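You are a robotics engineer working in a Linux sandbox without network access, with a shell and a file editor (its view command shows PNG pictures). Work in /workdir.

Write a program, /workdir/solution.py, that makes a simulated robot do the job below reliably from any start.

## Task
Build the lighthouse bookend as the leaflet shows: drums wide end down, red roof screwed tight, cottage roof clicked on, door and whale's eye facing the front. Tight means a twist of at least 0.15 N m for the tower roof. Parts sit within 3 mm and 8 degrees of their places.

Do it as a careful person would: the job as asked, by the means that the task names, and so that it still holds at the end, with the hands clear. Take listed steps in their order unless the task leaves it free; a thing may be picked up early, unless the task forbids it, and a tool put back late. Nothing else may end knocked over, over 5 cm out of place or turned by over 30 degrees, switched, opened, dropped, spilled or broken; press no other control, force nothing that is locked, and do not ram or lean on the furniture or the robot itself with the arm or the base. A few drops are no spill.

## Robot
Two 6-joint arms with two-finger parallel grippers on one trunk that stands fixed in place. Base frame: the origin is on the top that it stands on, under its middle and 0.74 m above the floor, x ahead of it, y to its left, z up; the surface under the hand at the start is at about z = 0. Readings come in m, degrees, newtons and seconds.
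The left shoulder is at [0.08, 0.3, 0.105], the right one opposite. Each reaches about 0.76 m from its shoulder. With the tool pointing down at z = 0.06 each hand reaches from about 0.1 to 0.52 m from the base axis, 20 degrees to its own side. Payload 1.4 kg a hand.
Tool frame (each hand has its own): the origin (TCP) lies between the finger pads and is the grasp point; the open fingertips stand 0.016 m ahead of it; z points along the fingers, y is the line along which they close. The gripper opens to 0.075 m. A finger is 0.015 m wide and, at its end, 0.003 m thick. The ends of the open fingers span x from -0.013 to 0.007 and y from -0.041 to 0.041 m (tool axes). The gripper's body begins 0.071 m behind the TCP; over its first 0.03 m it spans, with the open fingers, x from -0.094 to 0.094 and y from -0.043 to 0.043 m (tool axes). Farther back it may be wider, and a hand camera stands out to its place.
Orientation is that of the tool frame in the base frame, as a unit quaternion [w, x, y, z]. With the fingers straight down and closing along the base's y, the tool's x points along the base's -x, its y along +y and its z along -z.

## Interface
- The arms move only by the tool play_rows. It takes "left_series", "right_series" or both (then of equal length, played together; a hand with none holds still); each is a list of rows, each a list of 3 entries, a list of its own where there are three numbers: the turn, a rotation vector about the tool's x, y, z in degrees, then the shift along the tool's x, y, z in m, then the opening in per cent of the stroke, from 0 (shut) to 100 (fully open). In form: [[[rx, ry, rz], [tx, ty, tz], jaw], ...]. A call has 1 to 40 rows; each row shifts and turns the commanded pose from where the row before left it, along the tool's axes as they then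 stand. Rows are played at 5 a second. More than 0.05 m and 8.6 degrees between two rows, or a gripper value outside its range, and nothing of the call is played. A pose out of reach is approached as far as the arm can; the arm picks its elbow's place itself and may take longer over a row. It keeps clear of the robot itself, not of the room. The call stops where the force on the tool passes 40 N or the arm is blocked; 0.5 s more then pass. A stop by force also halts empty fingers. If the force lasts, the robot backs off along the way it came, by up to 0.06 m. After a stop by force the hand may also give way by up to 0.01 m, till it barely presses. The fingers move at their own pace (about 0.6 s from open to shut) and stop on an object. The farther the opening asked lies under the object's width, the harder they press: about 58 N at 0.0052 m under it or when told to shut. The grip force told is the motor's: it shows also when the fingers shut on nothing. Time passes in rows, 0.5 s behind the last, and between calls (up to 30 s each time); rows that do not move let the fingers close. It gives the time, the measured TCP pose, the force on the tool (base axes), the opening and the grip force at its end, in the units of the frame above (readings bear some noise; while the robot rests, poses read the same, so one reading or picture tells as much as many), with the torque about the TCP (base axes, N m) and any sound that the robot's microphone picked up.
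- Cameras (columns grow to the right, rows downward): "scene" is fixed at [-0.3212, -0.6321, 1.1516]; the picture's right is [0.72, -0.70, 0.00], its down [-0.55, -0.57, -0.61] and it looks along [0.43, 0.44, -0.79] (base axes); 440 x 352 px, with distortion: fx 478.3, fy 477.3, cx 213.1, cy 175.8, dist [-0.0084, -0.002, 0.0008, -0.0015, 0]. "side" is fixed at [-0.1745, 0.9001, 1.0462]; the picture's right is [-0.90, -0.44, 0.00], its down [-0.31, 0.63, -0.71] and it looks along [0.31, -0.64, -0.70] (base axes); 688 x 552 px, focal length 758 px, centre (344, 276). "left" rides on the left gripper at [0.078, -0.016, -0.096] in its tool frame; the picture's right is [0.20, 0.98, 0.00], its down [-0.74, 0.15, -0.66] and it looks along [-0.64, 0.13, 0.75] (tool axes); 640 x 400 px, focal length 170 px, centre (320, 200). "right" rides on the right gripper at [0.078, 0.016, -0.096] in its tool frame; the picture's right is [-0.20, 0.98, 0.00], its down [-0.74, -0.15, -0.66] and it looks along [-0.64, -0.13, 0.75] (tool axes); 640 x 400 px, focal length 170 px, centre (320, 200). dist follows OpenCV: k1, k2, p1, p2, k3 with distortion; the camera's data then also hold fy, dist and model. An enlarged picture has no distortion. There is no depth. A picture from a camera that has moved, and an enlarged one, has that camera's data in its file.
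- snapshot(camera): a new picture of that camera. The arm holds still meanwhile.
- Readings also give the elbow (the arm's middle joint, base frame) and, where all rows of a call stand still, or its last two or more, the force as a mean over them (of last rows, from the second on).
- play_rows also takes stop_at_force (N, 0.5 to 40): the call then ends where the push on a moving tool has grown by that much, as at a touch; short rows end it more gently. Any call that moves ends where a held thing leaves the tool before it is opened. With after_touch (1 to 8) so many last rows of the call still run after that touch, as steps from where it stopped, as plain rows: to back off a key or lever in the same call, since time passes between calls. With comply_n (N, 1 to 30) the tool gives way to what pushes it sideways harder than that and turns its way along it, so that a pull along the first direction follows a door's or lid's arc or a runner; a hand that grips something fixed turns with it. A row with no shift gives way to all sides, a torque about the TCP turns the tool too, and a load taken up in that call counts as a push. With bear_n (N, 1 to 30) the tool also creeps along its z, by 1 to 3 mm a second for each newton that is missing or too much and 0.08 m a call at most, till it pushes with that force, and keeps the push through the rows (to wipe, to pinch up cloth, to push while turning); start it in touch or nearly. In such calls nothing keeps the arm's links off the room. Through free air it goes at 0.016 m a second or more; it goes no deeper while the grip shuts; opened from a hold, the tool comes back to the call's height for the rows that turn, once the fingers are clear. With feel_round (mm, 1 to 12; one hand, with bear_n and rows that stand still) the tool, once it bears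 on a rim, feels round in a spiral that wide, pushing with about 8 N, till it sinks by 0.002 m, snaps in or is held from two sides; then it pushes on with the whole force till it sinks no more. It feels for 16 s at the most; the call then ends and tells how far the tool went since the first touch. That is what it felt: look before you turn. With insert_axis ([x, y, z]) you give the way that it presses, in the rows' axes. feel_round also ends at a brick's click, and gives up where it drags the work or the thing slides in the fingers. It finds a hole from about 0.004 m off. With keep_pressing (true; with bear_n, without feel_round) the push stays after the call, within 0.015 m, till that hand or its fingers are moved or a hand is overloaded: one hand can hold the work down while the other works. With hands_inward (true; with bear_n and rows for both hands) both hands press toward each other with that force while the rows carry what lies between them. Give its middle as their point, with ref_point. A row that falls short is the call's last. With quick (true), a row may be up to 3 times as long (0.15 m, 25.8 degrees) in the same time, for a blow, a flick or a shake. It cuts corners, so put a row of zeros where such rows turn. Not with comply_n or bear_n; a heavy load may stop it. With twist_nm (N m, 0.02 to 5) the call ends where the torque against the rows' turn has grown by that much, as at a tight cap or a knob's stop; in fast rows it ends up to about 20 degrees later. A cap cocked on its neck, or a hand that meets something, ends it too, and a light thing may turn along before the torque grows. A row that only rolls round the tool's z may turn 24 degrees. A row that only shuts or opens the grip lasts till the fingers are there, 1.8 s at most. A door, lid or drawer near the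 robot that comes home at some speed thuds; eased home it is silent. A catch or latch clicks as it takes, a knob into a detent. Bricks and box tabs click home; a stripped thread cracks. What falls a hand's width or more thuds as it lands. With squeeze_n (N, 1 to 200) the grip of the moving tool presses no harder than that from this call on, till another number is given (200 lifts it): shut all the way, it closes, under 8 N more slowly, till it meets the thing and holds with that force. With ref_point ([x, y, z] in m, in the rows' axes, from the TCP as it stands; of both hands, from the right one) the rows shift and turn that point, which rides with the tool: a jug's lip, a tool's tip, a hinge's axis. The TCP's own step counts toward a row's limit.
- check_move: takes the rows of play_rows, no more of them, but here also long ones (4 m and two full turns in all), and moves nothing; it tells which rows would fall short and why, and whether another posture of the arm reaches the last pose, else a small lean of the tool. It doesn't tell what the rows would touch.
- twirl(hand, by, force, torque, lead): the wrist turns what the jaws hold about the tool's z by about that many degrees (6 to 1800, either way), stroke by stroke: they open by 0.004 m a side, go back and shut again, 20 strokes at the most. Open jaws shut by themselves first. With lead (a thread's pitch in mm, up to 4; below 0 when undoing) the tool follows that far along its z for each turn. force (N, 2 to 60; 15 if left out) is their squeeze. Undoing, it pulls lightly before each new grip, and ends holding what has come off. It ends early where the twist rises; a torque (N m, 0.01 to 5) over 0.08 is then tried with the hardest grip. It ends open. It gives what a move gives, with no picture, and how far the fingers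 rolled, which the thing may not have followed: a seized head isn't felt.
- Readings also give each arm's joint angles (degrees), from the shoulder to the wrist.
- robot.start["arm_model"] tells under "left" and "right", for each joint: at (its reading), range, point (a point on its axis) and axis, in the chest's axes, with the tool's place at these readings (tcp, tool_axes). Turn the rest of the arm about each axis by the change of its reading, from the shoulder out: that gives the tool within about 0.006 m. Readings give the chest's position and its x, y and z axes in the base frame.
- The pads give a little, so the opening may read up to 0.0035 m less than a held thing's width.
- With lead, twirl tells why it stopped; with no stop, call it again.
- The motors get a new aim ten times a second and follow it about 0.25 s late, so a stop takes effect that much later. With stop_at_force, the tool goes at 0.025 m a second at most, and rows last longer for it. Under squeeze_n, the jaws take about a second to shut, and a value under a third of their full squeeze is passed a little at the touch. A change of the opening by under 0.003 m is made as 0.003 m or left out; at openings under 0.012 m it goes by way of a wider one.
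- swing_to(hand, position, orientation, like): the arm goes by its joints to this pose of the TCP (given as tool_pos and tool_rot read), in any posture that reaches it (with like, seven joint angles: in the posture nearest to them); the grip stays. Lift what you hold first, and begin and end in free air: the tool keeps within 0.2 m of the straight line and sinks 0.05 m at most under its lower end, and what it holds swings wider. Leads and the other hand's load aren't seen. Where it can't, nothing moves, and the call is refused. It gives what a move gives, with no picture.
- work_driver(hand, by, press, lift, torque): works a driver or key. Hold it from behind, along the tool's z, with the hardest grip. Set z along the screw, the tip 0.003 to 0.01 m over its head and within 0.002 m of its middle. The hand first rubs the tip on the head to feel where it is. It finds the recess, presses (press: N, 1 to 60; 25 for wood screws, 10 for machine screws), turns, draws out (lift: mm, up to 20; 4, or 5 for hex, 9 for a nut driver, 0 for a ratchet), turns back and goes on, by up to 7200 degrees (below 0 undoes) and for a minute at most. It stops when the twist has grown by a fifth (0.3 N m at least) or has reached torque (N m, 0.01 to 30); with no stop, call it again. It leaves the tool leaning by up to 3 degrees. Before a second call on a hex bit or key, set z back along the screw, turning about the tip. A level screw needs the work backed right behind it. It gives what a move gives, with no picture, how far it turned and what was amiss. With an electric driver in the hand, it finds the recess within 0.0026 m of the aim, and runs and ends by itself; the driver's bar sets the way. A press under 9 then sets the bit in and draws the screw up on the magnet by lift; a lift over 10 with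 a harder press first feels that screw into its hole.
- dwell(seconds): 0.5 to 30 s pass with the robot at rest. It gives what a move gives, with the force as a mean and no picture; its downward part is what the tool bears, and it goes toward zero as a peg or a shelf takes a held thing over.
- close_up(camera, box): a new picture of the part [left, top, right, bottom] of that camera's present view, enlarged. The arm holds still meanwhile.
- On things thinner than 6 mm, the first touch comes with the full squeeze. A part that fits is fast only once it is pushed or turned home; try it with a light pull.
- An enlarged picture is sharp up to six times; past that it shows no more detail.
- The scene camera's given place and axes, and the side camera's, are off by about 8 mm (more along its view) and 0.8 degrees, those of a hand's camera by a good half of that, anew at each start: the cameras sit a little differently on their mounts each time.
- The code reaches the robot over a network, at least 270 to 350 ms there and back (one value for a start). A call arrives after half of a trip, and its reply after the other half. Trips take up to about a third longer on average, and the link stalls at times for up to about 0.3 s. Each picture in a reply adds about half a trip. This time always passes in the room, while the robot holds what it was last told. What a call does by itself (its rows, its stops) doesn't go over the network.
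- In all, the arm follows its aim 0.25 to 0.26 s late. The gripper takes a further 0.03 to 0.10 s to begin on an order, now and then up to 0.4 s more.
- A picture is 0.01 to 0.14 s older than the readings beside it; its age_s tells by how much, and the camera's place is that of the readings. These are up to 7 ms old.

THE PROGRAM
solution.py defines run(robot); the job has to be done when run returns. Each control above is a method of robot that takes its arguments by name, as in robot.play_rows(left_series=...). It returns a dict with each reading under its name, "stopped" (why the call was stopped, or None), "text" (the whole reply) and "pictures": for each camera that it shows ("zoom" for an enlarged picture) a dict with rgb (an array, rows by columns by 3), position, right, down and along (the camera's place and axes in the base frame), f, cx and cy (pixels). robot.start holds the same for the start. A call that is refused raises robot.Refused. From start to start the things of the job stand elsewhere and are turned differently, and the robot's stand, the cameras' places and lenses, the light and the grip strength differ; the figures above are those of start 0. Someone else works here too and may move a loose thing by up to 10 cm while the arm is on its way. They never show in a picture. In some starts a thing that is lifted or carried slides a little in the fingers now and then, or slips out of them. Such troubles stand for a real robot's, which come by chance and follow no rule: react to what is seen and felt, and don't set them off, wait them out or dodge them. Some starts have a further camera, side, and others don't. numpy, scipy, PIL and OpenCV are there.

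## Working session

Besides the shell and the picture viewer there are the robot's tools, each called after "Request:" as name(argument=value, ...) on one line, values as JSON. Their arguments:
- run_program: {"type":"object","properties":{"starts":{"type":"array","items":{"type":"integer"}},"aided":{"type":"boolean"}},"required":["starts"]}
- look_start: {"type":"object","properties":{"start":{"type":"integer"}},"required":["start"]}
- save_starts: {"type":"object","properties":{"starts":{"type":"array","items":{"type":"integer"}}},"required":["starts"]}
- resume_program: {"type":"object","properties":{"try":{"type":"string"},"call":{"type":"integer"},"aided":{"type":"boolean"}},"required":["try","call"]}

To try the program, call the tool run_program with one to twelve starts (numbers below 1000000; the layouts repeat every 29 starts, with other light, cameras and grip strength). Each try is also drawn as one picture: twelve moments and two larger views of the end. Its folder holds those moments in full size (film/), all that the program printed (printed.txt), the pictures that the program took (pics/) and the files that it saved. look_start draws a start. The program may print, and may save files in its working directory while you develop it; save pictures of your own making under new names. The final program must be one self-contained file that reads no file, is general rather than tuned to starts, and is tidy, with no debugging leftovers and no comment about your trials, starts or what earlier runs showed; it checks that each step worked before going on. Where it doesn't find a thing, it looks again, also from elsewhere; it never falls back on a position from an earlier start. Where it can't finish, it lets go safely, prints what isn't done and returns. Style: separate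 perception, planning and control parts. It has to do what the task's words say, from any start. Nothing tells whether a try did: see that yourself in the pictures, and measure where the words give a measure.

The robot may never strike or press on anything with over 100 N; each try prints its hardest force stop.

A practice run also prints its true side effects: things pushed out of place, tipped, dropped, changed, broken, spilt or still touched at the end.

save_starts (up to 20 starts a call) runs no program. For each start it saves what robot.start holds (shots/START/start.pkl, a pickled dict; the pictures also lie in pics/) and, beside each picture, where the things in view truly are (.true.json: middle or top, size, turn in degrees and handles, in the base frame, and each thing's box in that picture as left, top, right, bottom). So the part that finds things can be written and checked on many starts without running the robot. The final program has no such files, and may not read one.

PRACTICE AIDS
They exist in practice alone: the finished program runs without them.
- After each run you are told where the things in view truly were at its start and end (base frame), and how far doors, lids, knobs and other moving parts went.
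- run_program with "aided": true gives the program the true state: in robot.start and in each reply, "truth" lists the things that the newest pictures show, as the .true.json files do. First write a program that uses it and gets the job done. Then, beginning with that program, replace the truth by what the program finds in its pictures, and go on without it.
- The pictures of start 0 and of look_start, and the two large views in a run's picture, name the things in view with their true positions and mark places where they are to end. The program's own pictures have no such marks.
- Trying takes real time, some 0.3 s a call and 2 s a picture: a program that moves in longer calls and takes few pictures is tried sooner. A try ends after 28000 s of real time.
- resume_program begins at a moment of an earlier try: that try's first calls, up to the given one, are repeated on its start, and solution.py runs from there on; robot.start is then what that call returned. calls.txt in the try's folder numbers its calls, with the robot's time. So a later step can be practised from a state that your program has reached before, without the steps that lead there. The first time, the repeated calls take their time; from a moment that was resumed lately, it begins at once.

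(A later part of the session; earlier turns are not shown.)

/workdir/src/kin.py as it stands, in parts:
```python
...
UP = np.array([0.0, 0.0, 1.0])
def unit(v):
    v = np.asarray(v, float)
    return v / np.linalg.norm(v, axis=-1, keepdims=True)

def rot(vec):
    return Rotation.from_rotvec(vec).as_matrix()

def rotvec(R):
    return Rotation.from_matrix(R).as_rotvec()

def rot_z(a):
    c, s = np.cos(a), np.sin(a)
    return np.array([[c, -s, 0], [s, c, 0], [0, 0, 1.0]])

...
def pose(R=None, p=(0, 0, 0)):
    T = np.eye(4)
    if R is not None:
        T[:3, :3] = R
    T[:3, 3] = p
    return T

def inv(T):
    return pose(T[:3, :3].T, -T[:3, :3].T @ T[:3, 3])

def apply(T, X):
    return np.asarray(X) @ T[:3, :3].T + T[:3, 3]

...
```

View /workdir/tmp/a.png

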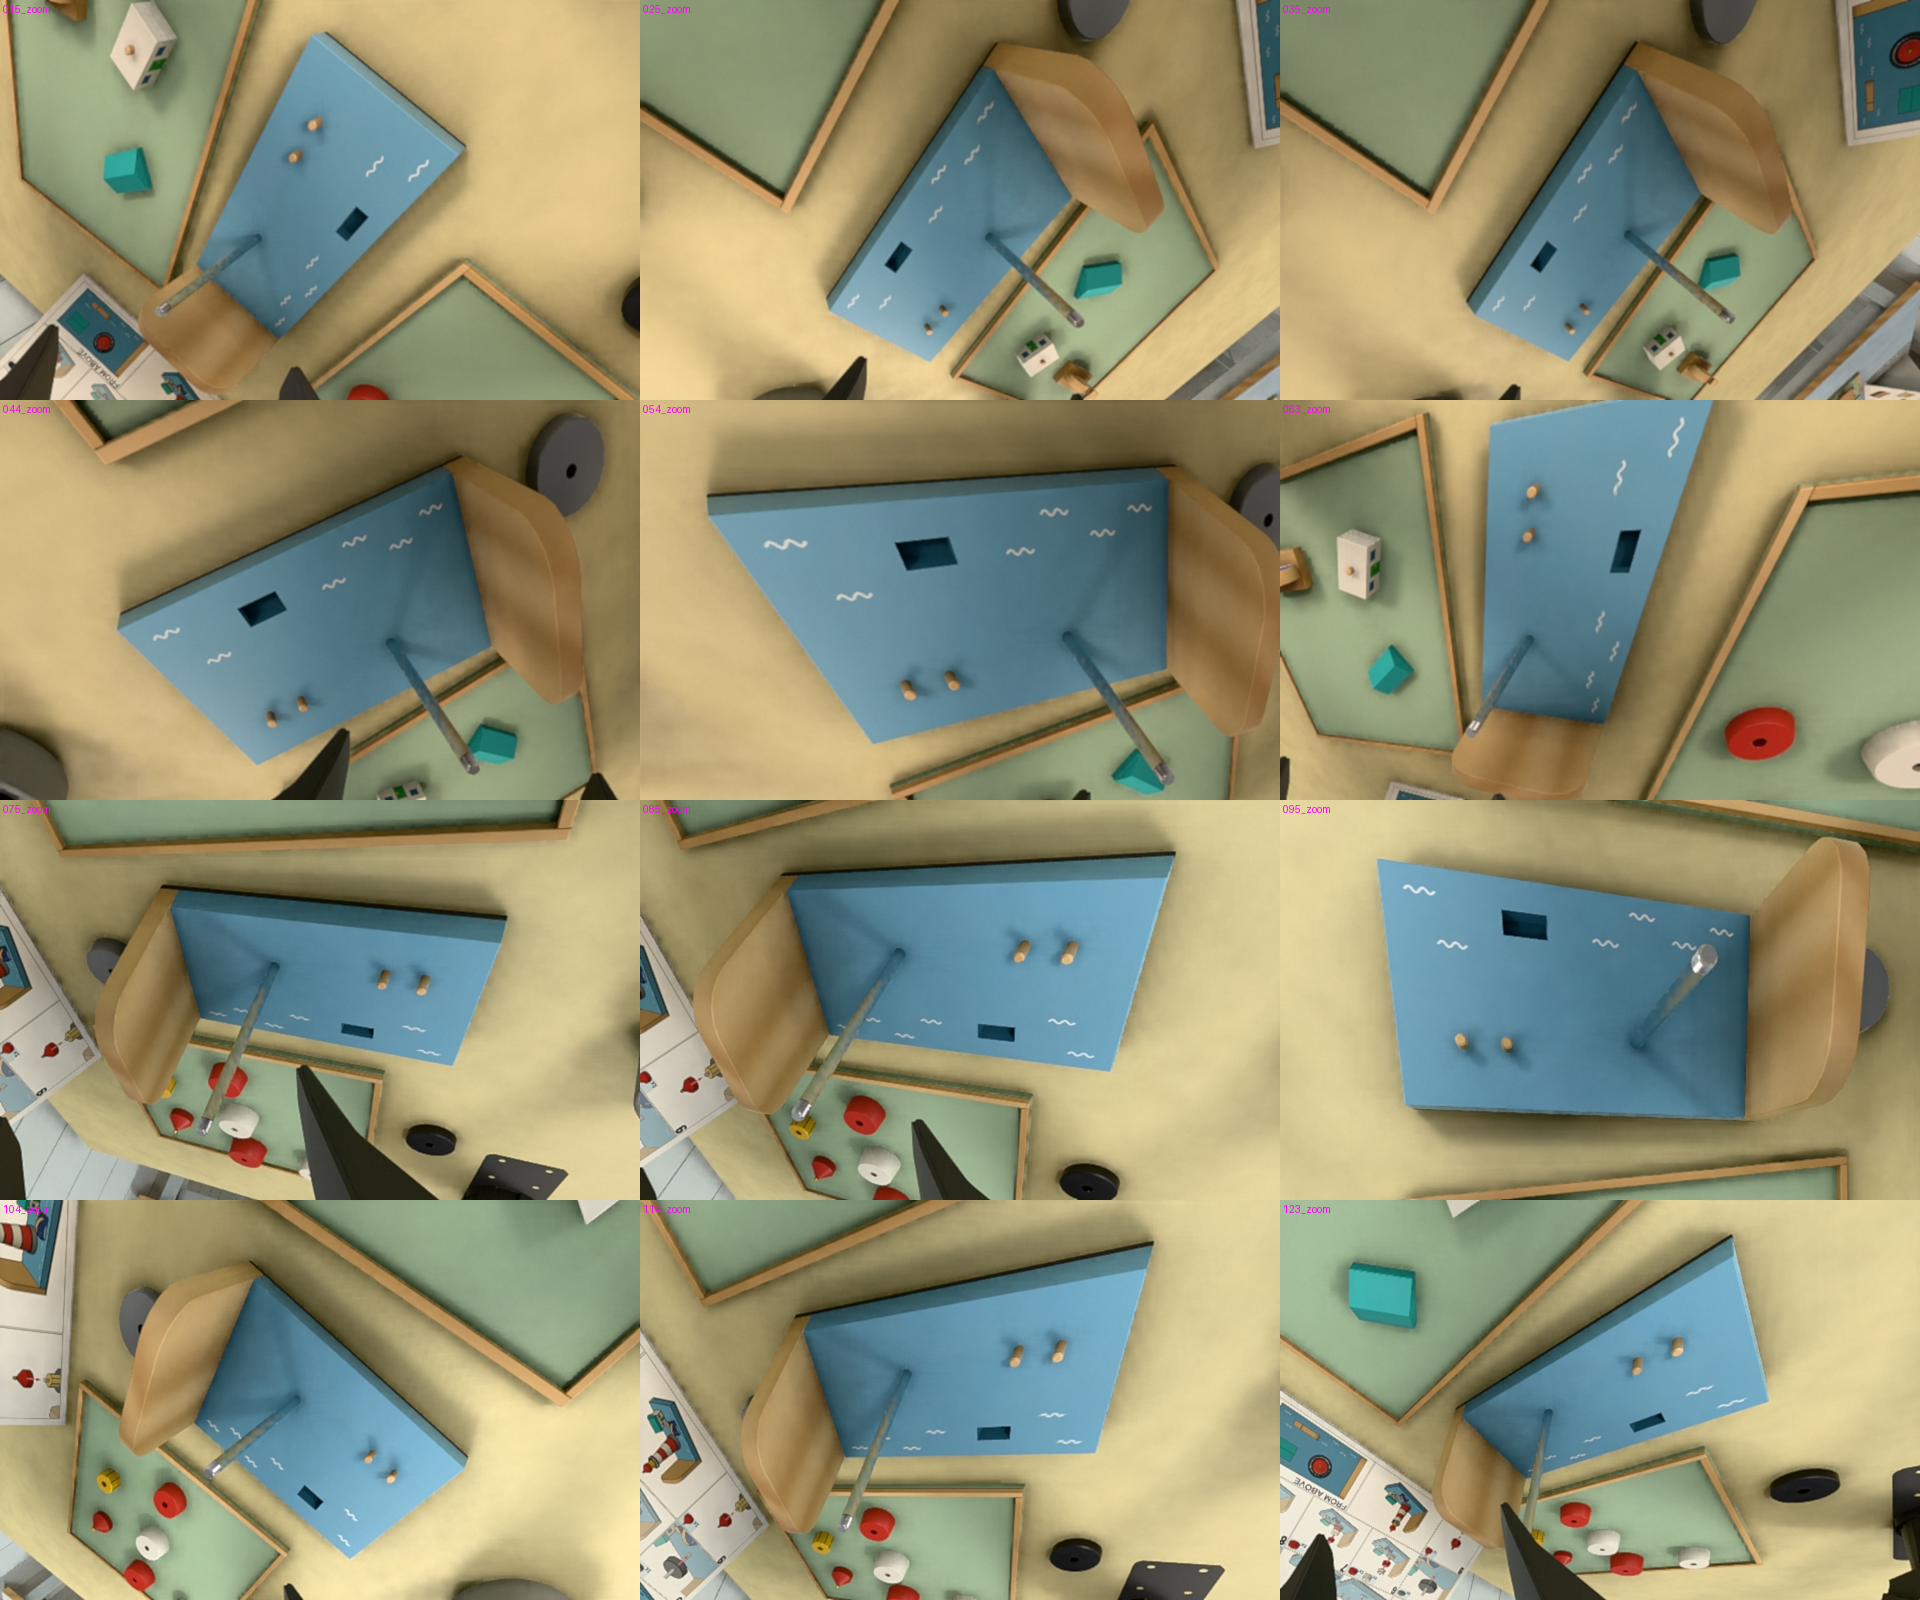

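```bash
cd /workdir
python3 - <<'EOF'
import sys; sys.path.insert(0,'src')
from arm0 import *
import pickle,json
from scipy.optimize import least_squares
np.set_printoptions(precision=1,suppress=True,linewidth=200)
obs={'054':((640,400),dict(pf=(708,516),pb=(873,743),mb=(1167,668),mf=(1168,479),pf0=(708,494),s1=(895,543),s2=(949,537),s3=(957,564),s4=(907,571),g1=(910,695),g2=(953,685),tip=(1167,779),foot=(1067,635),w1=(785,544),w2=(854,596),w3=(1020,551),w4=(1054,512),w5=(1102,533),w6=(1139,508))),
'085':((640,800),dict(pb=(1169,878),pb0=(1175,852),pf=(1110,1071),mb=(788,891),mf=(829,1036),s3=(978,1024),s4=(1015,1027),s1=(1014,1041),s2=(978,1039),g2=(1019,957),g1=(1068,958),tip=(800,1113),foot=(900,953),w1=(1080,1054),w2=(1061,1022),w3=(931,1021),w4=(902,1036))),
'095':((1280,800),dict(pf=(1377,859),pb=(1406,1105),mb=(1746,1115),mf=(1750,915),s1=(1501,910),s2=(1546,914),s3=(1547,940),s4=(1504,936),g1=(1460,1040),g2=(1506,1043),tip=(1706,955),foot=(1637,1042),w1=(1418,890),w2=(1452,944),w3=(1605,943),w4=(1641,917),w5=(1685,945),w6=(1721,932)))}
B=pose(rot_z(np.radians(178)),[0.261,-0.023,0])
cams={}
for k in obs:
    j=json.load(open(f'runs/008_start4/pics/{k}_zoom.json'))
    cams[k]=(inv(B)@pose(np.array([j['right'],j['down'],j['along']]).T,j['position']),j)
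flat=['s1','s2','s3','s4','foot','w1','w2','w3','w4','w5','w6']; free=['g1','g2','tip']
def pts(x):
    h,xm=x[18:20]; P=dict(pf=[.112,-.06,h],pb=[.112,.06,h],mb=[xm,.06,h],mf=[xm,-.06,h],pf0=[.112,-.06,0],pb0=[.112,.06,0])
    for i,n in enumerate(flat): P[n]=[*x[20+2*i:22+2*i],h]
    for i,n in enumerate(free): P[n]=x[42+3*i:45+3*i]
    return P
def res(x):
    P=pts(x); out=[]
    for i,(k,(off,o)) in enumerate(obs.items()):
        C,j=cams[k]; C=C@pose(rot(x[6*i:6*i+3]),x[6*i+3:6*i+6])
        for n,uv in o.items():
            c=apply(inv(C),P[n]); out+=list(c[:2]/c[2]*j['f']+[j['cx'],j['cy']]-np.array(uv)+off)
    return np.array(out)
x=np.zeros(51); x[18:20]=0.02,-0.1
s=least_squares(res,x); print(np.abs(s.fun).max(),s.fun.std())
for n,p in pts(s.x).items(): print(n,np.array(p)*1000)
for i in range(3): print(np.degrees(s.x[6*i:6*i+3]),s.x[6*i+3:6*i+6]*1000)
EOF
```

```text
1.7770937778236657 0.5709321638072329
pf [112.  -60.   22.2]
pb [112.   60.   22.2]
mb [-97.5  60.   22.2]
mf [-97.5 -60.   22.2]
pf0 [112. -60.   0.]
pb0 [112.  60.   0.]
s1 [ 51.7 -44.   22.2]
s2 [ 27.3 -44.6  22.2]
s3 [ 27.6 -32.   22.2]
s4 [ 51.5 -31.6  22.2]
foot [-23.4  18.1  22.2]
w1 [ 93.3 -48.3  22.2]
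w2 [ 79.  -24.3  22.2]
w3 [ -5.8 -34.   22.2]
w4 [-28.4 -50.1  22.2]
w5 [-54.6 -37.9  22.2]
w6 [-78.4 -47.8  22.2]
g1 [78.3 26.4 33.7]
g2 [53.9 26.3 33.9]
tip [-22.8  18.1 164.4]
[ 0.7 -1.5  3. ] [ 4.8 -0.4  7. ]
[ 1.1 -2.1 -0.5] [ 8.3  7.4 -3. ]
[-2.2 -0.3  1.9] [ 5.  -6.1 -3.4]
```

```bash
cd /workdir; cat > src/vis.py <<'EOF'
from kin import *
import cv2
from scipy.ndimage import gaussian_filter1d
from scipy.spatial import ConvexHull

MATERIALS = ['any', 'table', 'tray', 'wood', 'sea', 'red', 'white', 'grey', 'black', 'yellow', 'teal',
             'navy', 'green', 'dark', 'steel', 'finger']
MAT = {name: i for i, name in enumerate(MATERIALS)}


class Solid:
    """A convex body: its bounding planes and the edges between them."""

    def __init__(self, points, material, decal=None, edges=True):
        points = np.asarray(points, float)
        hull = ConvexHull(points)
        self.material = MAT[material]
        self.points = points[hull.vertices]
        self.centre = (self.points.min(0) + self.points.max(0)) / 2
        self.radius = np.linalg.norm(self.points - self.centre, axis=1).max()
        faces = hull.equations
        self.planes = faces[np.unique(np.round(faces, 5) + 0.0, axis=0, return_index=True)[1]]
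        rows = []
        for i, (corners, beside) in enumerate(zip(hull.simplices, hull.neighbors)):
            for k, j in enumerate(beside):
                flatness = faces[i, :3] @ faces[j, :3]
                if j < i or flatness > 0.99999 or not edges:
                    continue
                first, second = faces[i, :3], faces[j, :3]
                if decal is not None:
                    if max(first @ decal, second @ decal) < 0.99:
                        continue
                    first = second = np.asarray(decal, float)
                a, b = np.delete(corners, k)
                rows.append([*points[a], *points[b], *first, *second, flatness < 0.85])
        self.edges = np.array(rows).reshape(-1, 13)

    def hit(self, eye, rays):
        """Distance along each ray at which it enters the body (inf for a miss), and the face met."""
        depth, face = np.full(len(rays), np.inf), np.zeros((len(rays), 3))
        to = self.centre - eye
        near = np.flatnonzero(to @ to - (rays @ to) ** 2 < self.radius ** 2)
        if len(near):
            slope = rays[near] @ self.planes[:, :3].T
            slope[np.abs(slope) < 1e-12] = 1e-12
            t = -(self.planes[:, :3] @ eye + self.planes[:, 3]) / slope
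            entries = np.where(slope < 0, t, -np.inf)
            enter, leave = entries.max(1), np.where(slope > 0, t, np.inf).min(1)
            met = (enter < leave) & (enter > 0)
            depth[near[met]] = enter[met]
            face[near[met]] = self.planes[entries.argmax(1)[met], :3]
        return depth, face


def box(x, y, z, material, **kw):
    return Solid([[a, b, c] for a in x for b in y for c in z], material, **kw)


def lathe(profile, material, at=(0, 0), sides=36, **kw):
    turn = np.arange(sides) * 2 * np.pi / sides
    grow = 2 / (1 + np.cos(np.pi / sides))
    return Solid([[at[0] + grow * r * np.cos(a), at[1] + grow * r * np.sin(a), z] for r, z in profile for a in turn],
                 material, **kw)


def slab(outline, axis, span, material, **kw):
    """A flat outline drawn out along one axis."""
    return Solid([np.insert(np.array(p, float), axis, s) for p in outline for s in span], material, **kw)


class Shape:
    def __init__(self, solids):
        self.solids = solids
        self.edges = np.vstack([s.edges for s in solids])
        self.owner = np.concatenate([np.full(len(s.edges), i) for i, s in enumerate(solids)])
        self.points = np.vstack([s.points for s in solids])

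    def cast(self, T, rays, skip=None):
        """Depth, material and face normal met by the camera's rays; T is the shape's pose in the camera."""
        eye, local = inv(T)[:3, 3], rays @ T[:3, :3]
        depth, material, face = np.full(len(rays), np.inf), np.zeros(len(rays), int), np.zeros((len(rays), 3))
        for i, solid in enumerate(self.solids):
            d, n = solid.hit(eye, local)
            if skip is not None:
                d[skip == i] = np.inf
            nearer = d < depth
            depth[nearer], material[nearer], face[nearer] = d[nearer], solid.material, n[nearer]
        return depth, material, face


def cast_all(things, rays):
    depth, material = np.full(len(rays), np.inf), np.zeros(len(rays), int)
    for shape, T in things:
        d, m, _ = shape.cast(T, rays)
        material[d < depth] = m[d < depth]
        depth = np.minimum(depth, d)
    return depth, material


class Picture:
    def __init__(self, data):
        self.rgb = np.ascontiguousarray(data['rgb'][..., :3]).astype(np.float32)
        self.size = np.array(self.rgb.shape[1::-1])
        self.f = np.array([data['f'], data.get('fy', data['f'])], float)
        self.c = np.array([data['cx'], data['cy']], float) - 0.5
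        axes = np.array([data['right'], data['down'], data['along']], float).T
        self.given = pose(Rotation.from_matrix(axes).as_matrix(), data['position'])

    def project(self, X):
        return X[..., :2] / np.maximum(X[..., 2:], 1e-4) * self.f + self.c

    def rays(self, uv):
        return unit(np.concatenate([(uv - self.c) / self.f, np.ones(uv.shape[:-1] + (1,))], -1))

    def inside(self, uv, border=0):
        return ((uv >= border) & (uv <= self.size - 1 - border)).all(-1)

    def sample(self, uv):
        uv = np.clip(uv, -1e4, 1e4).astype(np.float32)
        flat = uv if uv.ndim == 3 else uv.reshape(-1, 1, 2)
        out = [cv2.remap(self.rgb, part[..., 0], part[..., 1], cv2.INTER_LINEAR, borderMode=cv2.BORDER_REPLICATE)
               for part in np.split(flat, np.arange(30000, len(flat), 30000)) if len(part)]
        return np.concatenate(out).reshape(uv.shape[:-1] + (3,)) if out else np.zeros(uv.shape[:-1] + (3,))


def outline(shape, T, picture, others=(), count=400, spacing=3.0):
    """Points on the shape's visible edges: place, image normal and the materials on both sides."""
    E, eye = shape.edges, inv(T)[:3, 3]
    view = unit(eye - E[:, :3])
    first, second = (view * E[:, 6:9]).sum(1), (view * E[:, 9:12]).sum(1)
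    shown = np.where(E[:, 12] > 0, np.maximum(first, second) > 0.02, (first > 0) != (second > 0))
    E, owner = E[shown], shape.owner[shown]
    cuts = np.ceil(np.linalg.norm(E[:, 3:6] - E[:, :3], axis=1) / 0.004).astype(int)
    edge = np.repeat(np.arange(len(E)), cuts)
    step = (E[edge, 3:6] - E[edge, :3]) / cuts[edge, None]
    start = E[edge, :3] + step * (np.arange(len(edge)) - np.repeat(np.cumsum(cuts) - cuts, cuts))[:, None]
    a, b = apply(T, start), apply(T, start + step)
    ua, ub = picture.project(a), picture.project(b)
    length = np.linalg.norm(ub - ua, axis=1) * (a[:, 2] > 0.01) * (b[:, 2] > 0.01) * picture.inside((ua + ub) / 2, 3)
    run = np.cumsum(length)
    total = run[-1] if len(run) else 0.0
    at = np.arange(0.5, total, max(spacing, total / count))
    k = np.searchsorted(run, at)
    X = start[k] + step[k] * (1 - (run[k] - at) / length[k])[:, None]
    seen = apply(T, X)
    uv, far = picture.project(seen), np.linalg.norm(seen, axis=1)
    normal = unit(ub[k] - ua[k]) @ np.array([[0.0, 1], [-1, 0]])
    keep = picture.inside(uv, 3) & (shape.cast(T, unit(seen), owner[edge[k]])[0] > far - 0.0004)
    sides, faces, depths = [], [], []
    for sign in (-1, 1):
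        rays = picture.rays(uv + sign * 2.0 * normal)
        depth, material, face = shape.cast(T, rays)
        if others:
            behind, stuff = cast_all(others, rays)
            material = np.where(behind < depth, stuff, material)
            keep &= cast_all(others, picture.rays(uv + sign * 4.0 * normal))[0] > far - 0.002
        sides.append(material), faces.append(face), depths.append(np.minimum(depth, 9.0))
    same = (sides[0] == sides[1]) & ((faces[0] * faces[1]).sum(1) > 0.9) & (np.abs(depths[0] - depths[1]) < 0.004)
    keep &= ~same & (np.minimum(*depths) < 9.0)
    return X[keep], uv[keep], normal[keep], np.stack(sides, 1)[keep]


def find_edges(picture, uv, normal, sides, reach, likeness=None):
    """Offset of the likeliest edge along each normal, and how well it is marked (0 to 1)."""
    step = max(0.5, reach / 24)
    pad = int(np.ceil(3.0 / step)) + 2
    n = int(np.ceil(reach / step)) + pad
    t = np.arange(-n, n + 1) * step
    line = uv[:, None] + t[None, :, None] * normal[:, None]
    along = (normal @ np.array([[0.0, 1], [-1, 0]]))[:, None]
    colour = sum(picture.sample(line + k * along) for k in (-1.2, 0, 1.2)) / 3
    slope = np.linalg.norm(gaussian_filter1d(colour, max(0.9 / step, 0.8), axis=1, order=1), axis=2) / step
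    contrast = slope / (gaussian_filter1d(colour.max(2), 1.5 / step, axis=1) + 25)
    mark = contrast ** 2 / (contrast ** 2 + 0.035 ** 2)
    if likeness is not None:
        gap = max(1, int(round(2.5 / step)))
        mark = mark * likeness(np.roll(colour, gap, 1), sides[:, :1]) * likeness(np.roll(colour, -gap, 1), sides[:, 1:])
    peak = (slope >= np.roll(slope, 1, 1)) & (slope > np.roll(slope, -1, 1)) & (np.abs(t) <= reach) & picture.inside(line, 1)
    best = (mark * peak * np.exp(-(t / reach) ** 2)).argmax(1).clip(1, 2 * n - 1)
    row = np.arange(len(uv))
    before, here, after = (slope[row, best + k] for k in (-1, 0, 1))
    shift = 0.5 * (before - after) / np.minimum(before - 2 * here + after, -1e-6)
    return t[best] + shift.clip(-0.5, 0.5) * step, (mark * peak)[row, best]


def twist(T):
    return np.concatenate([rotvec(T[:3, :3]), T[:3, 3]])


def nudge(T, d):
    return T @ pose(rot(d[:3]), d[3:6])


class Fit:
    """A shape's pose in the camera, what the edges tell of it (information matrix) and the share of them found."""

    def __init__(self, T, information, found, count):
        self.T, self.information, self.found, self.count = T, information, found, count


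def fit_shape(shape, T0, pictures, spread, reach, others=(), likeness=None, start=None):
    """Moves the shape from T0 (known to within `spread`) onto the edges within `reach` metres of it."""
    prior = np.diag(1 / np.square(spread)) if np.ndim(spread) == 1 else np.linalg.inv(spread)
    T = T0 if start is None else start
    information, found, count, fine = np.zeros((6, 6)), 0.0, 0, 0
    while fine < 2:
        marks, widest = [], 0.0
        for picture in pictures:
            X, uv, normal, sides = outline(shape, T, picture, others)
            if len(X) > 5:
                pixels = float(np.clip(reach * picture.f[0] / np.median(apply(T, X)[:, 2]), 2.5, 70))
                offset, weight = find_edges(picture, uv, normal, sides, pixels, likeness)
                marks.append((picture, X, normal, uv + offset[:, None] * normal, weight, pixels))
                widest = max(widest, pixels)
        if not marks:
            return Fit(T, np.zeros((6, 6)), 0.0, 0)
        for shrink in (1.0, 0.6, 0.4, 0.25, 0.2, 0.2):
            information, pull, hits = np.zeros((6, 6)), np.zeros(6), []
            for picture, X, normal, goal, weight, pixels in marks:
                seen = apply(T, X)
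                miss = ((goal - picture.project(seen)) * normal).sum(1)
                across = normal * picture.f / seen[:, 2:]
                g = np.column_stack([across, -(across * seen[:, :2]).sum(1) / seen[:, 2]]) @ T[:3, :3]
                J = np.hstack([np.cross(X, g), g])
                scale = max(0.5, pixels * shrink * 0.5)
                w = weight / (1 + (miss / scale) ** 2) ** 2 / (max(1.0, scale) ** 2 * max(1.0, len(X) / 100))
                information += J.T @ (J * w[:, None])
                pull += J.T @ (w * miss)
                hits.append((np.abs(miss) < 1.2) & (weight > 0.2))
            T = nudge(T, np.linalg.solve(information + prior, pull - prior @ twist(inv(T0) @ T)))
        hits = np.concatenate(hits)
        found, count = hits.mean(), len(hits)
        fine += widest <= 2.5
        reach *= 0.55
    return Fit(T, information, found, count)
EOF
cat > src/dev.py <<'EOF'
from vis import *
import pickle,glob,json
from scipy.spatial import cKDTree
np.set_printoptions(precision=2,suppress=True,linewidth=200)
def draw(pic,things,k=1,others=(),col=(255,0,255)):
    im=cv2.resize(pic.rgb.astype('u1'),None,fx=k,fy=k,interpolation=cv2.INTER_CUBIC)
    for sh,T in things:
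        X,uv,n,s=outline(sh,T,pic,others,count=500,spacing=3)
        for u in (uv+0.5)*k-0.5: cv2.circle(im,(int(round(u[0]*8)),int(round(u[1]*8))),6,col,-1,cv2.LINE_AA,3)
    return im
def sheet(ims,out,cols=3):
    h=max(i.shape[0] for i in ims); w=max(i.shape[1] for i in ims)
    W=np.zeros((h*((len(ims)+cols-1)//cols),w*cols,3),'u1')
    for i,im in enumerate(ims): W[i//cols*h:i//cols*h+im.shape[0],i%cols*w:i%cols*w+im.shape[1]]=im
    cv2.imwrite(out,W[...,::-1])
def calibrate(make,par,free,views,spread,rounds=3,reach=3.0,likeness=None,sig=0.003,quiet=False):
    """views: list of [picture,T,others]; refines params (dict) and poses."""
    par=dict(par)
    for it in range(rounds):
        sh=make(par); alt=[make({**par,k:par[k]+0.0002}) for k in free]
        H=np.eye(len(free))/sig**2; g=np.zeros(len(free)); allm=[]; back=[]
        for v in views:
            pic,T,oth=v
            X,uv,n,s=outline(sh,T,pic,oth)
            if len(X)<10: back.append(None); continue
            off,w=find_edges(pic,uv,n,s,reach,likeness)
            seen=apply(T,X); ac=n*pic.f/seen[:,2:]
            gg=np.column_stack([ac,-(ac*seen[:,:2]).sum(1)/seen[:,2]])@T[:3,:3]; J=np.hstack([np.cross(X,gg),gg])
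            P=[]
            for a in alt:
                X2,uv2,n2,_=outline(a,T,pic,(),count=4000,spacing=0.7)
                d,i=cKDTree(X2).query(X)
                c=(n2[i]*n).sum(1); ok=(np.abs(c)>0.95)&(d<0.0012)
                P.append(np.where(ok,((uv2[i]-uv)*n2[i]).sum(1)/np.where(ok,c,1),0)/0.0002)
            P=np.array(P).T
            w=w/(1+(off/(reach/3))**2)**2
            A=J.T@(J*w[:,None])+np.diag(1/np.square(spread)); Bm=J.T@(P*w[:,None]); Ai=np.linalg.inv(A)
            H+=P.T@(P*w[:,None])-Bm.T@Ai@Bm; g+=P.T@(w*off)-Bm.T@Ai@(J.T@(w*off))
            back.append((Ai,Bm,J.T@(w*off))); allm.append(off[w>0.1])
        d=np.linalg.solve(H,g)
        for k,x in zip(free,d): par[k]+=x
        for v,b in zip(views,back):
            if b: v[1]=nudge(v[1],b[0]@(b[2]-b[1]@d))
        if not quiet or it==rounds-1: print('rms %.2f'%np.concatenate(allm).std(),{k:round(float(par[k])*1000,2) for k in free})
    print('sd',dict(zip(free,np.round(np.sqrt(np.diag(np.linalg.inv(H)))*1000,2).tolist())))
    return par
EOF
cat > cal_base.py <<'EOF'
import sys; sys.path.insert(0,'src')
from dev import *
par=dict(h=0.022,xm=-0.098,rub=0.004,sx0=0.0273,sx1=0.0517,sy0=-0.0443,sy1=-0.0318,rx=-0.023,ry=0.018,rr=0.004,rt=0.166,tr=0.0035,t0=0.156,p1=0.078,p2=0.054,py=0.026,pr=0.003,ph=0.034,uh=0.15,ur=0.03,ux=-0.112,w=0.06)
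def make(p):
    arc=[(s*(p['w']-p['ur']+p['ur']*np.cos(a)),p['uh']-p['ur']+p['ur']*np.sin(a)) for s in(-1,1) for a in np.linspace(0,np.pi/2,7)]
    return Shape([box((p['xm'],.112),(-p['w'],p['w']),(p['rub'],p['h']),'sea'),
      box((p['ux'],.112),(-p['w'],p['w']),(0,p['rub']),'black'),
      slab(arc+[(-p['w'],p['rub']),(p['w'],p['rub'])],0,(p['ux'],p['xm']),'wood'),
      box((p['sx0'],p['sx1']),(p['sy0'],p['sy1']),(p['h'],p['h']+5e-5),'dark',decal=UP),
      lathe([(p['rr'],p['h']),(p['rr'],p['t0'])],'steel',(p['rx'],p['ry']),20),
      lathe([(p['tr'],p['t0']),(p['tr'],p['rt'])],'steel',(p['rx'],p['ry']),20)]+
      [lathe([(p['pr'],p['h']),(p['pr'],p['ph'])],'wood',(x,p['py']),20) for x in (p['p1'],p['p2'])])
if __name__=='__main__':
  sh=make(par); views=[]; ims=[]
  for s in (4,13,23):
    TR,log=pickle.load(open(f'runs/008_start{s}/views.pkl','rb'))
    b=TR['bookend base']; B=pose(rot_z(np.radians(b['yaw'])),b['centre'][:2]+[0])
    out=[]
    for L in log:
        pic=Picture(L['zoom']); T0=inv(pic.given)@B
        best=None
        # coarse start: align sea-blue mask centroid
        r,g,bl=pic.rgb.transpose(2,0,1); m=(bl>r*1.25)&(bl>g*1.02)
        m=cv2.morphologyEx(m.astype('u1'),cv2.MORPH_OPEN,np.ones((5,5)))
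        n,lab,st,cen=cv2.connectedComponentsWithStats(m); k=1+st[1:,4].argmax()
        G=np.stack(np.meshgrid(np.arange(0,640,4.),np.arange(0,400,4.)),-1).reshape(-1,2)
        mat=sh.cast(T0,pic.rays(G))[1]; c0=G[mat==MAT['sea']].mean(0)
        R=Rotation.align_vectors([pic.rays(cen[k])],[pic.rays(c0)])[0].as_matrix()
        f=fit_shape(sh,T0,[pic],[.06,.06,.06,.03,.03,.03],0.012,start=pose(R)@T0)
        out.append(round(float(f.found),2))
        L['fit']=f
        if f.found>0.55: views.append([pic,f.T,()])
    print(out)
  par=calibrate(make,par,list(par),views[::2],[1]*6,rounds=4,reach=4)
  par=calibrate(make,par,list(par),views[::2],[1]*6,rounds=2,reach=2)
  sheet([draw(v[0],[(make(par),v[1])],1.5) for v in views[::2][::6]][:6],'tmp/a.png',2)
EOF
time python3 cal_base.py
```

```text
[0.55, 0.81, 0.87, 0.38, 0.78, 0.82, 0.85, 0.39, 0.84, 0.31, 0.91, 0.82, 0.86, 0.88, 0.71, 0.87, 0.83, 0.76, 0.85, 0.82, 0.68, 0.88, 0.88, 0.87]
[0.72, 0.29, 0.76, 0.84, 0.8, 0.81, 0.17, 0.8, 0.92, 0.84, 0.88, 0.47, 0.49, 0.89, 0.7, 0.5, 0.97, 0.39, 0.5, 0.93, 0.64, 0.73, 0.35, 0.9]
[0.29, 0.77, 0.86, 0.92, 0.63, 0.91, 0.7, 0.83, 0.85, 0.84, 0.79, 0.66, 0.41, 0.9, 0.87, 0.75, 0.79, 0.84, 0.87, 0.64, 0.82, 0.68, 0.9, 0.67]
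rms 0.53 {'h': 21.84, 'xm': -98.01, 'rub': 4.06, 'sx0': 27.36, 'sx1': 51.73, 'sy0': -44.21, 'sy1': -31.97, 'rx': -23.0, 'ry': 18.0, 'rr': 3.9, 'rt': 165.85, 'tr': 3.49, 't0': 155.64, 'p1': 77.89, 'p2': 53.76, 'py': 26.16, 'pr': 2.85, 'ph': 33.7, 'uh': 149.91, 'ur': 30.36, 'ux': -112.24, 'w': 60.17}
rms 0.54 {'h': 21.73, 'xm': -98.12, 'rub': 4.05, 'sx0': 27.28, 'sx1': 51.68, 'sy0': -44.25, 'sy1': -32.08, 'rx': -23.08, 'ry': 18.09, 'rr': 3.86, 'rt': 165.64, 'tr': 3.51, 't0': 155.39, 'p1': 77.84, 'p2': 53.67, 'py': 26.23, 'pr': 2.81, 'ph': 33.53, 'uh': 149.84, 'ur': 30.89, 'ux': -112.62, 'w': 60.33}
rms 0.51 {'h': 21.68, 'xm': -98.22, 'rub': 4.05, 'sx0': 27.19, 'sx1': 51.62, 'sy0': -44.3, 'sy1': -32.14, 'rx': -23.17, 'ry': 18.15, 'rr': 3.86, 'rt': 165.61, 'tr': 3.51, 't0': 155.46, 'p1': 77.86, 'p2': 53.63, 'py': 26.32, 'pr': 2.83, 'ph': 33.34, 'uh': 149.89, 'ur': 31.26, 'ux': -112.99, 'w': 60.44}
rms 0.49 {'h': 21.62, 'xm': -98.14, 'rub': 4.04, 'sx0': 27.21, 'sx1': 51.62, 'sy0': -44.3, 'sy1': -32.15, 'rx': -23.14, 'ry': 18.17, 'rr': 3.85, 'rt': 165.37, 'tr': 3.55, 't0': 155.47, 'p1': 77.83, 'p2': 53.59, 'py': 26.34, 'pr': 2.82, 'ph': 33.31, 'uh': 149.53, 'ur': 31.51, 'ux': -113.14, 'w': 60.46}
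sd {'h': 0.06, 'xm': 0.16, 'rub': 0.05, 'sx0': 0.14, 'sx1': 0.13, 'sy0': 0.1, 'sy1': 0.09, 'rx': 0.11, 'ry': 0.07, 'rr': 0.03, 'rt': 0.21, 'tr': 0.06, 't0': 0.33, 'p1': 0.1, 'p2': 0.11, 'py': 0.08, 'pr': 0.05, 'ph': 0.15, 'uh': 0.24, 'ur': 0.59, 'ux': 0.17, 'w': 0.05}
rms 0.32 {'h': 21.61, 'xm': -98.2, 'rub': 4.04, 'sx0': 27.18, 'sx1': 51.62, 'sy0': -44.3, 'sy1': -32.18, 'rx': -23.19, 'ry': 18.2, 'rr': 3.86, 'rt': 165.35, 'tr': 3.54, 't0': 155.46, 'p1': 77.85, 'p2': 53.57, 'py': 26.35, 'pr': 2.84, 'ph': 33.27, 'uh': 149.48, 'ur': 31.45, 'ux': -113.35, 'w': 60.51}
rms 0.31 {'h': 21.62, 'xm': -98.29, 'rub': 4.04, 'sx0': 27.14, 'sx1': 51.59, 'sy0': -44.31, 'sy1': -32.2, 'rx': -23.27, 'ry': 18.22, 'rr': 3.87, 'rt': 165.35, 'tr': 3.52, 't0': 155.44, 'p1': 77.82, 'p2': 53.5, 'py': 26.38, 'pr': 2.86, 'ph': 33.24, 'uh': 149.51, 'ur': 31.67, 'ux': -113.6, 'w': 60.55}
sd {'h': 0.06, 'xm': 0.19, 'rub': 0.05, 'sx0': 0.15, 'sx1': 0.15, 'sy0': 0.11, 'sy1': 0.1, 'rx': 0.12, 'ry': 0.09, 'rr': 0.03, 'rt': 0.21, 'tr': 0.08, 't0': 0.2, 'p1': 0.11, 'p2': 0.13, 'py': 0.09, 'pr': 0.06, 'ph': 0.17, 'uh': 0.3, 'ur': 0.82, 'ux': 0.2, 'w': 0.06}
real	0m33.723s
user	0m33.620s
sys	0m0.340s
```

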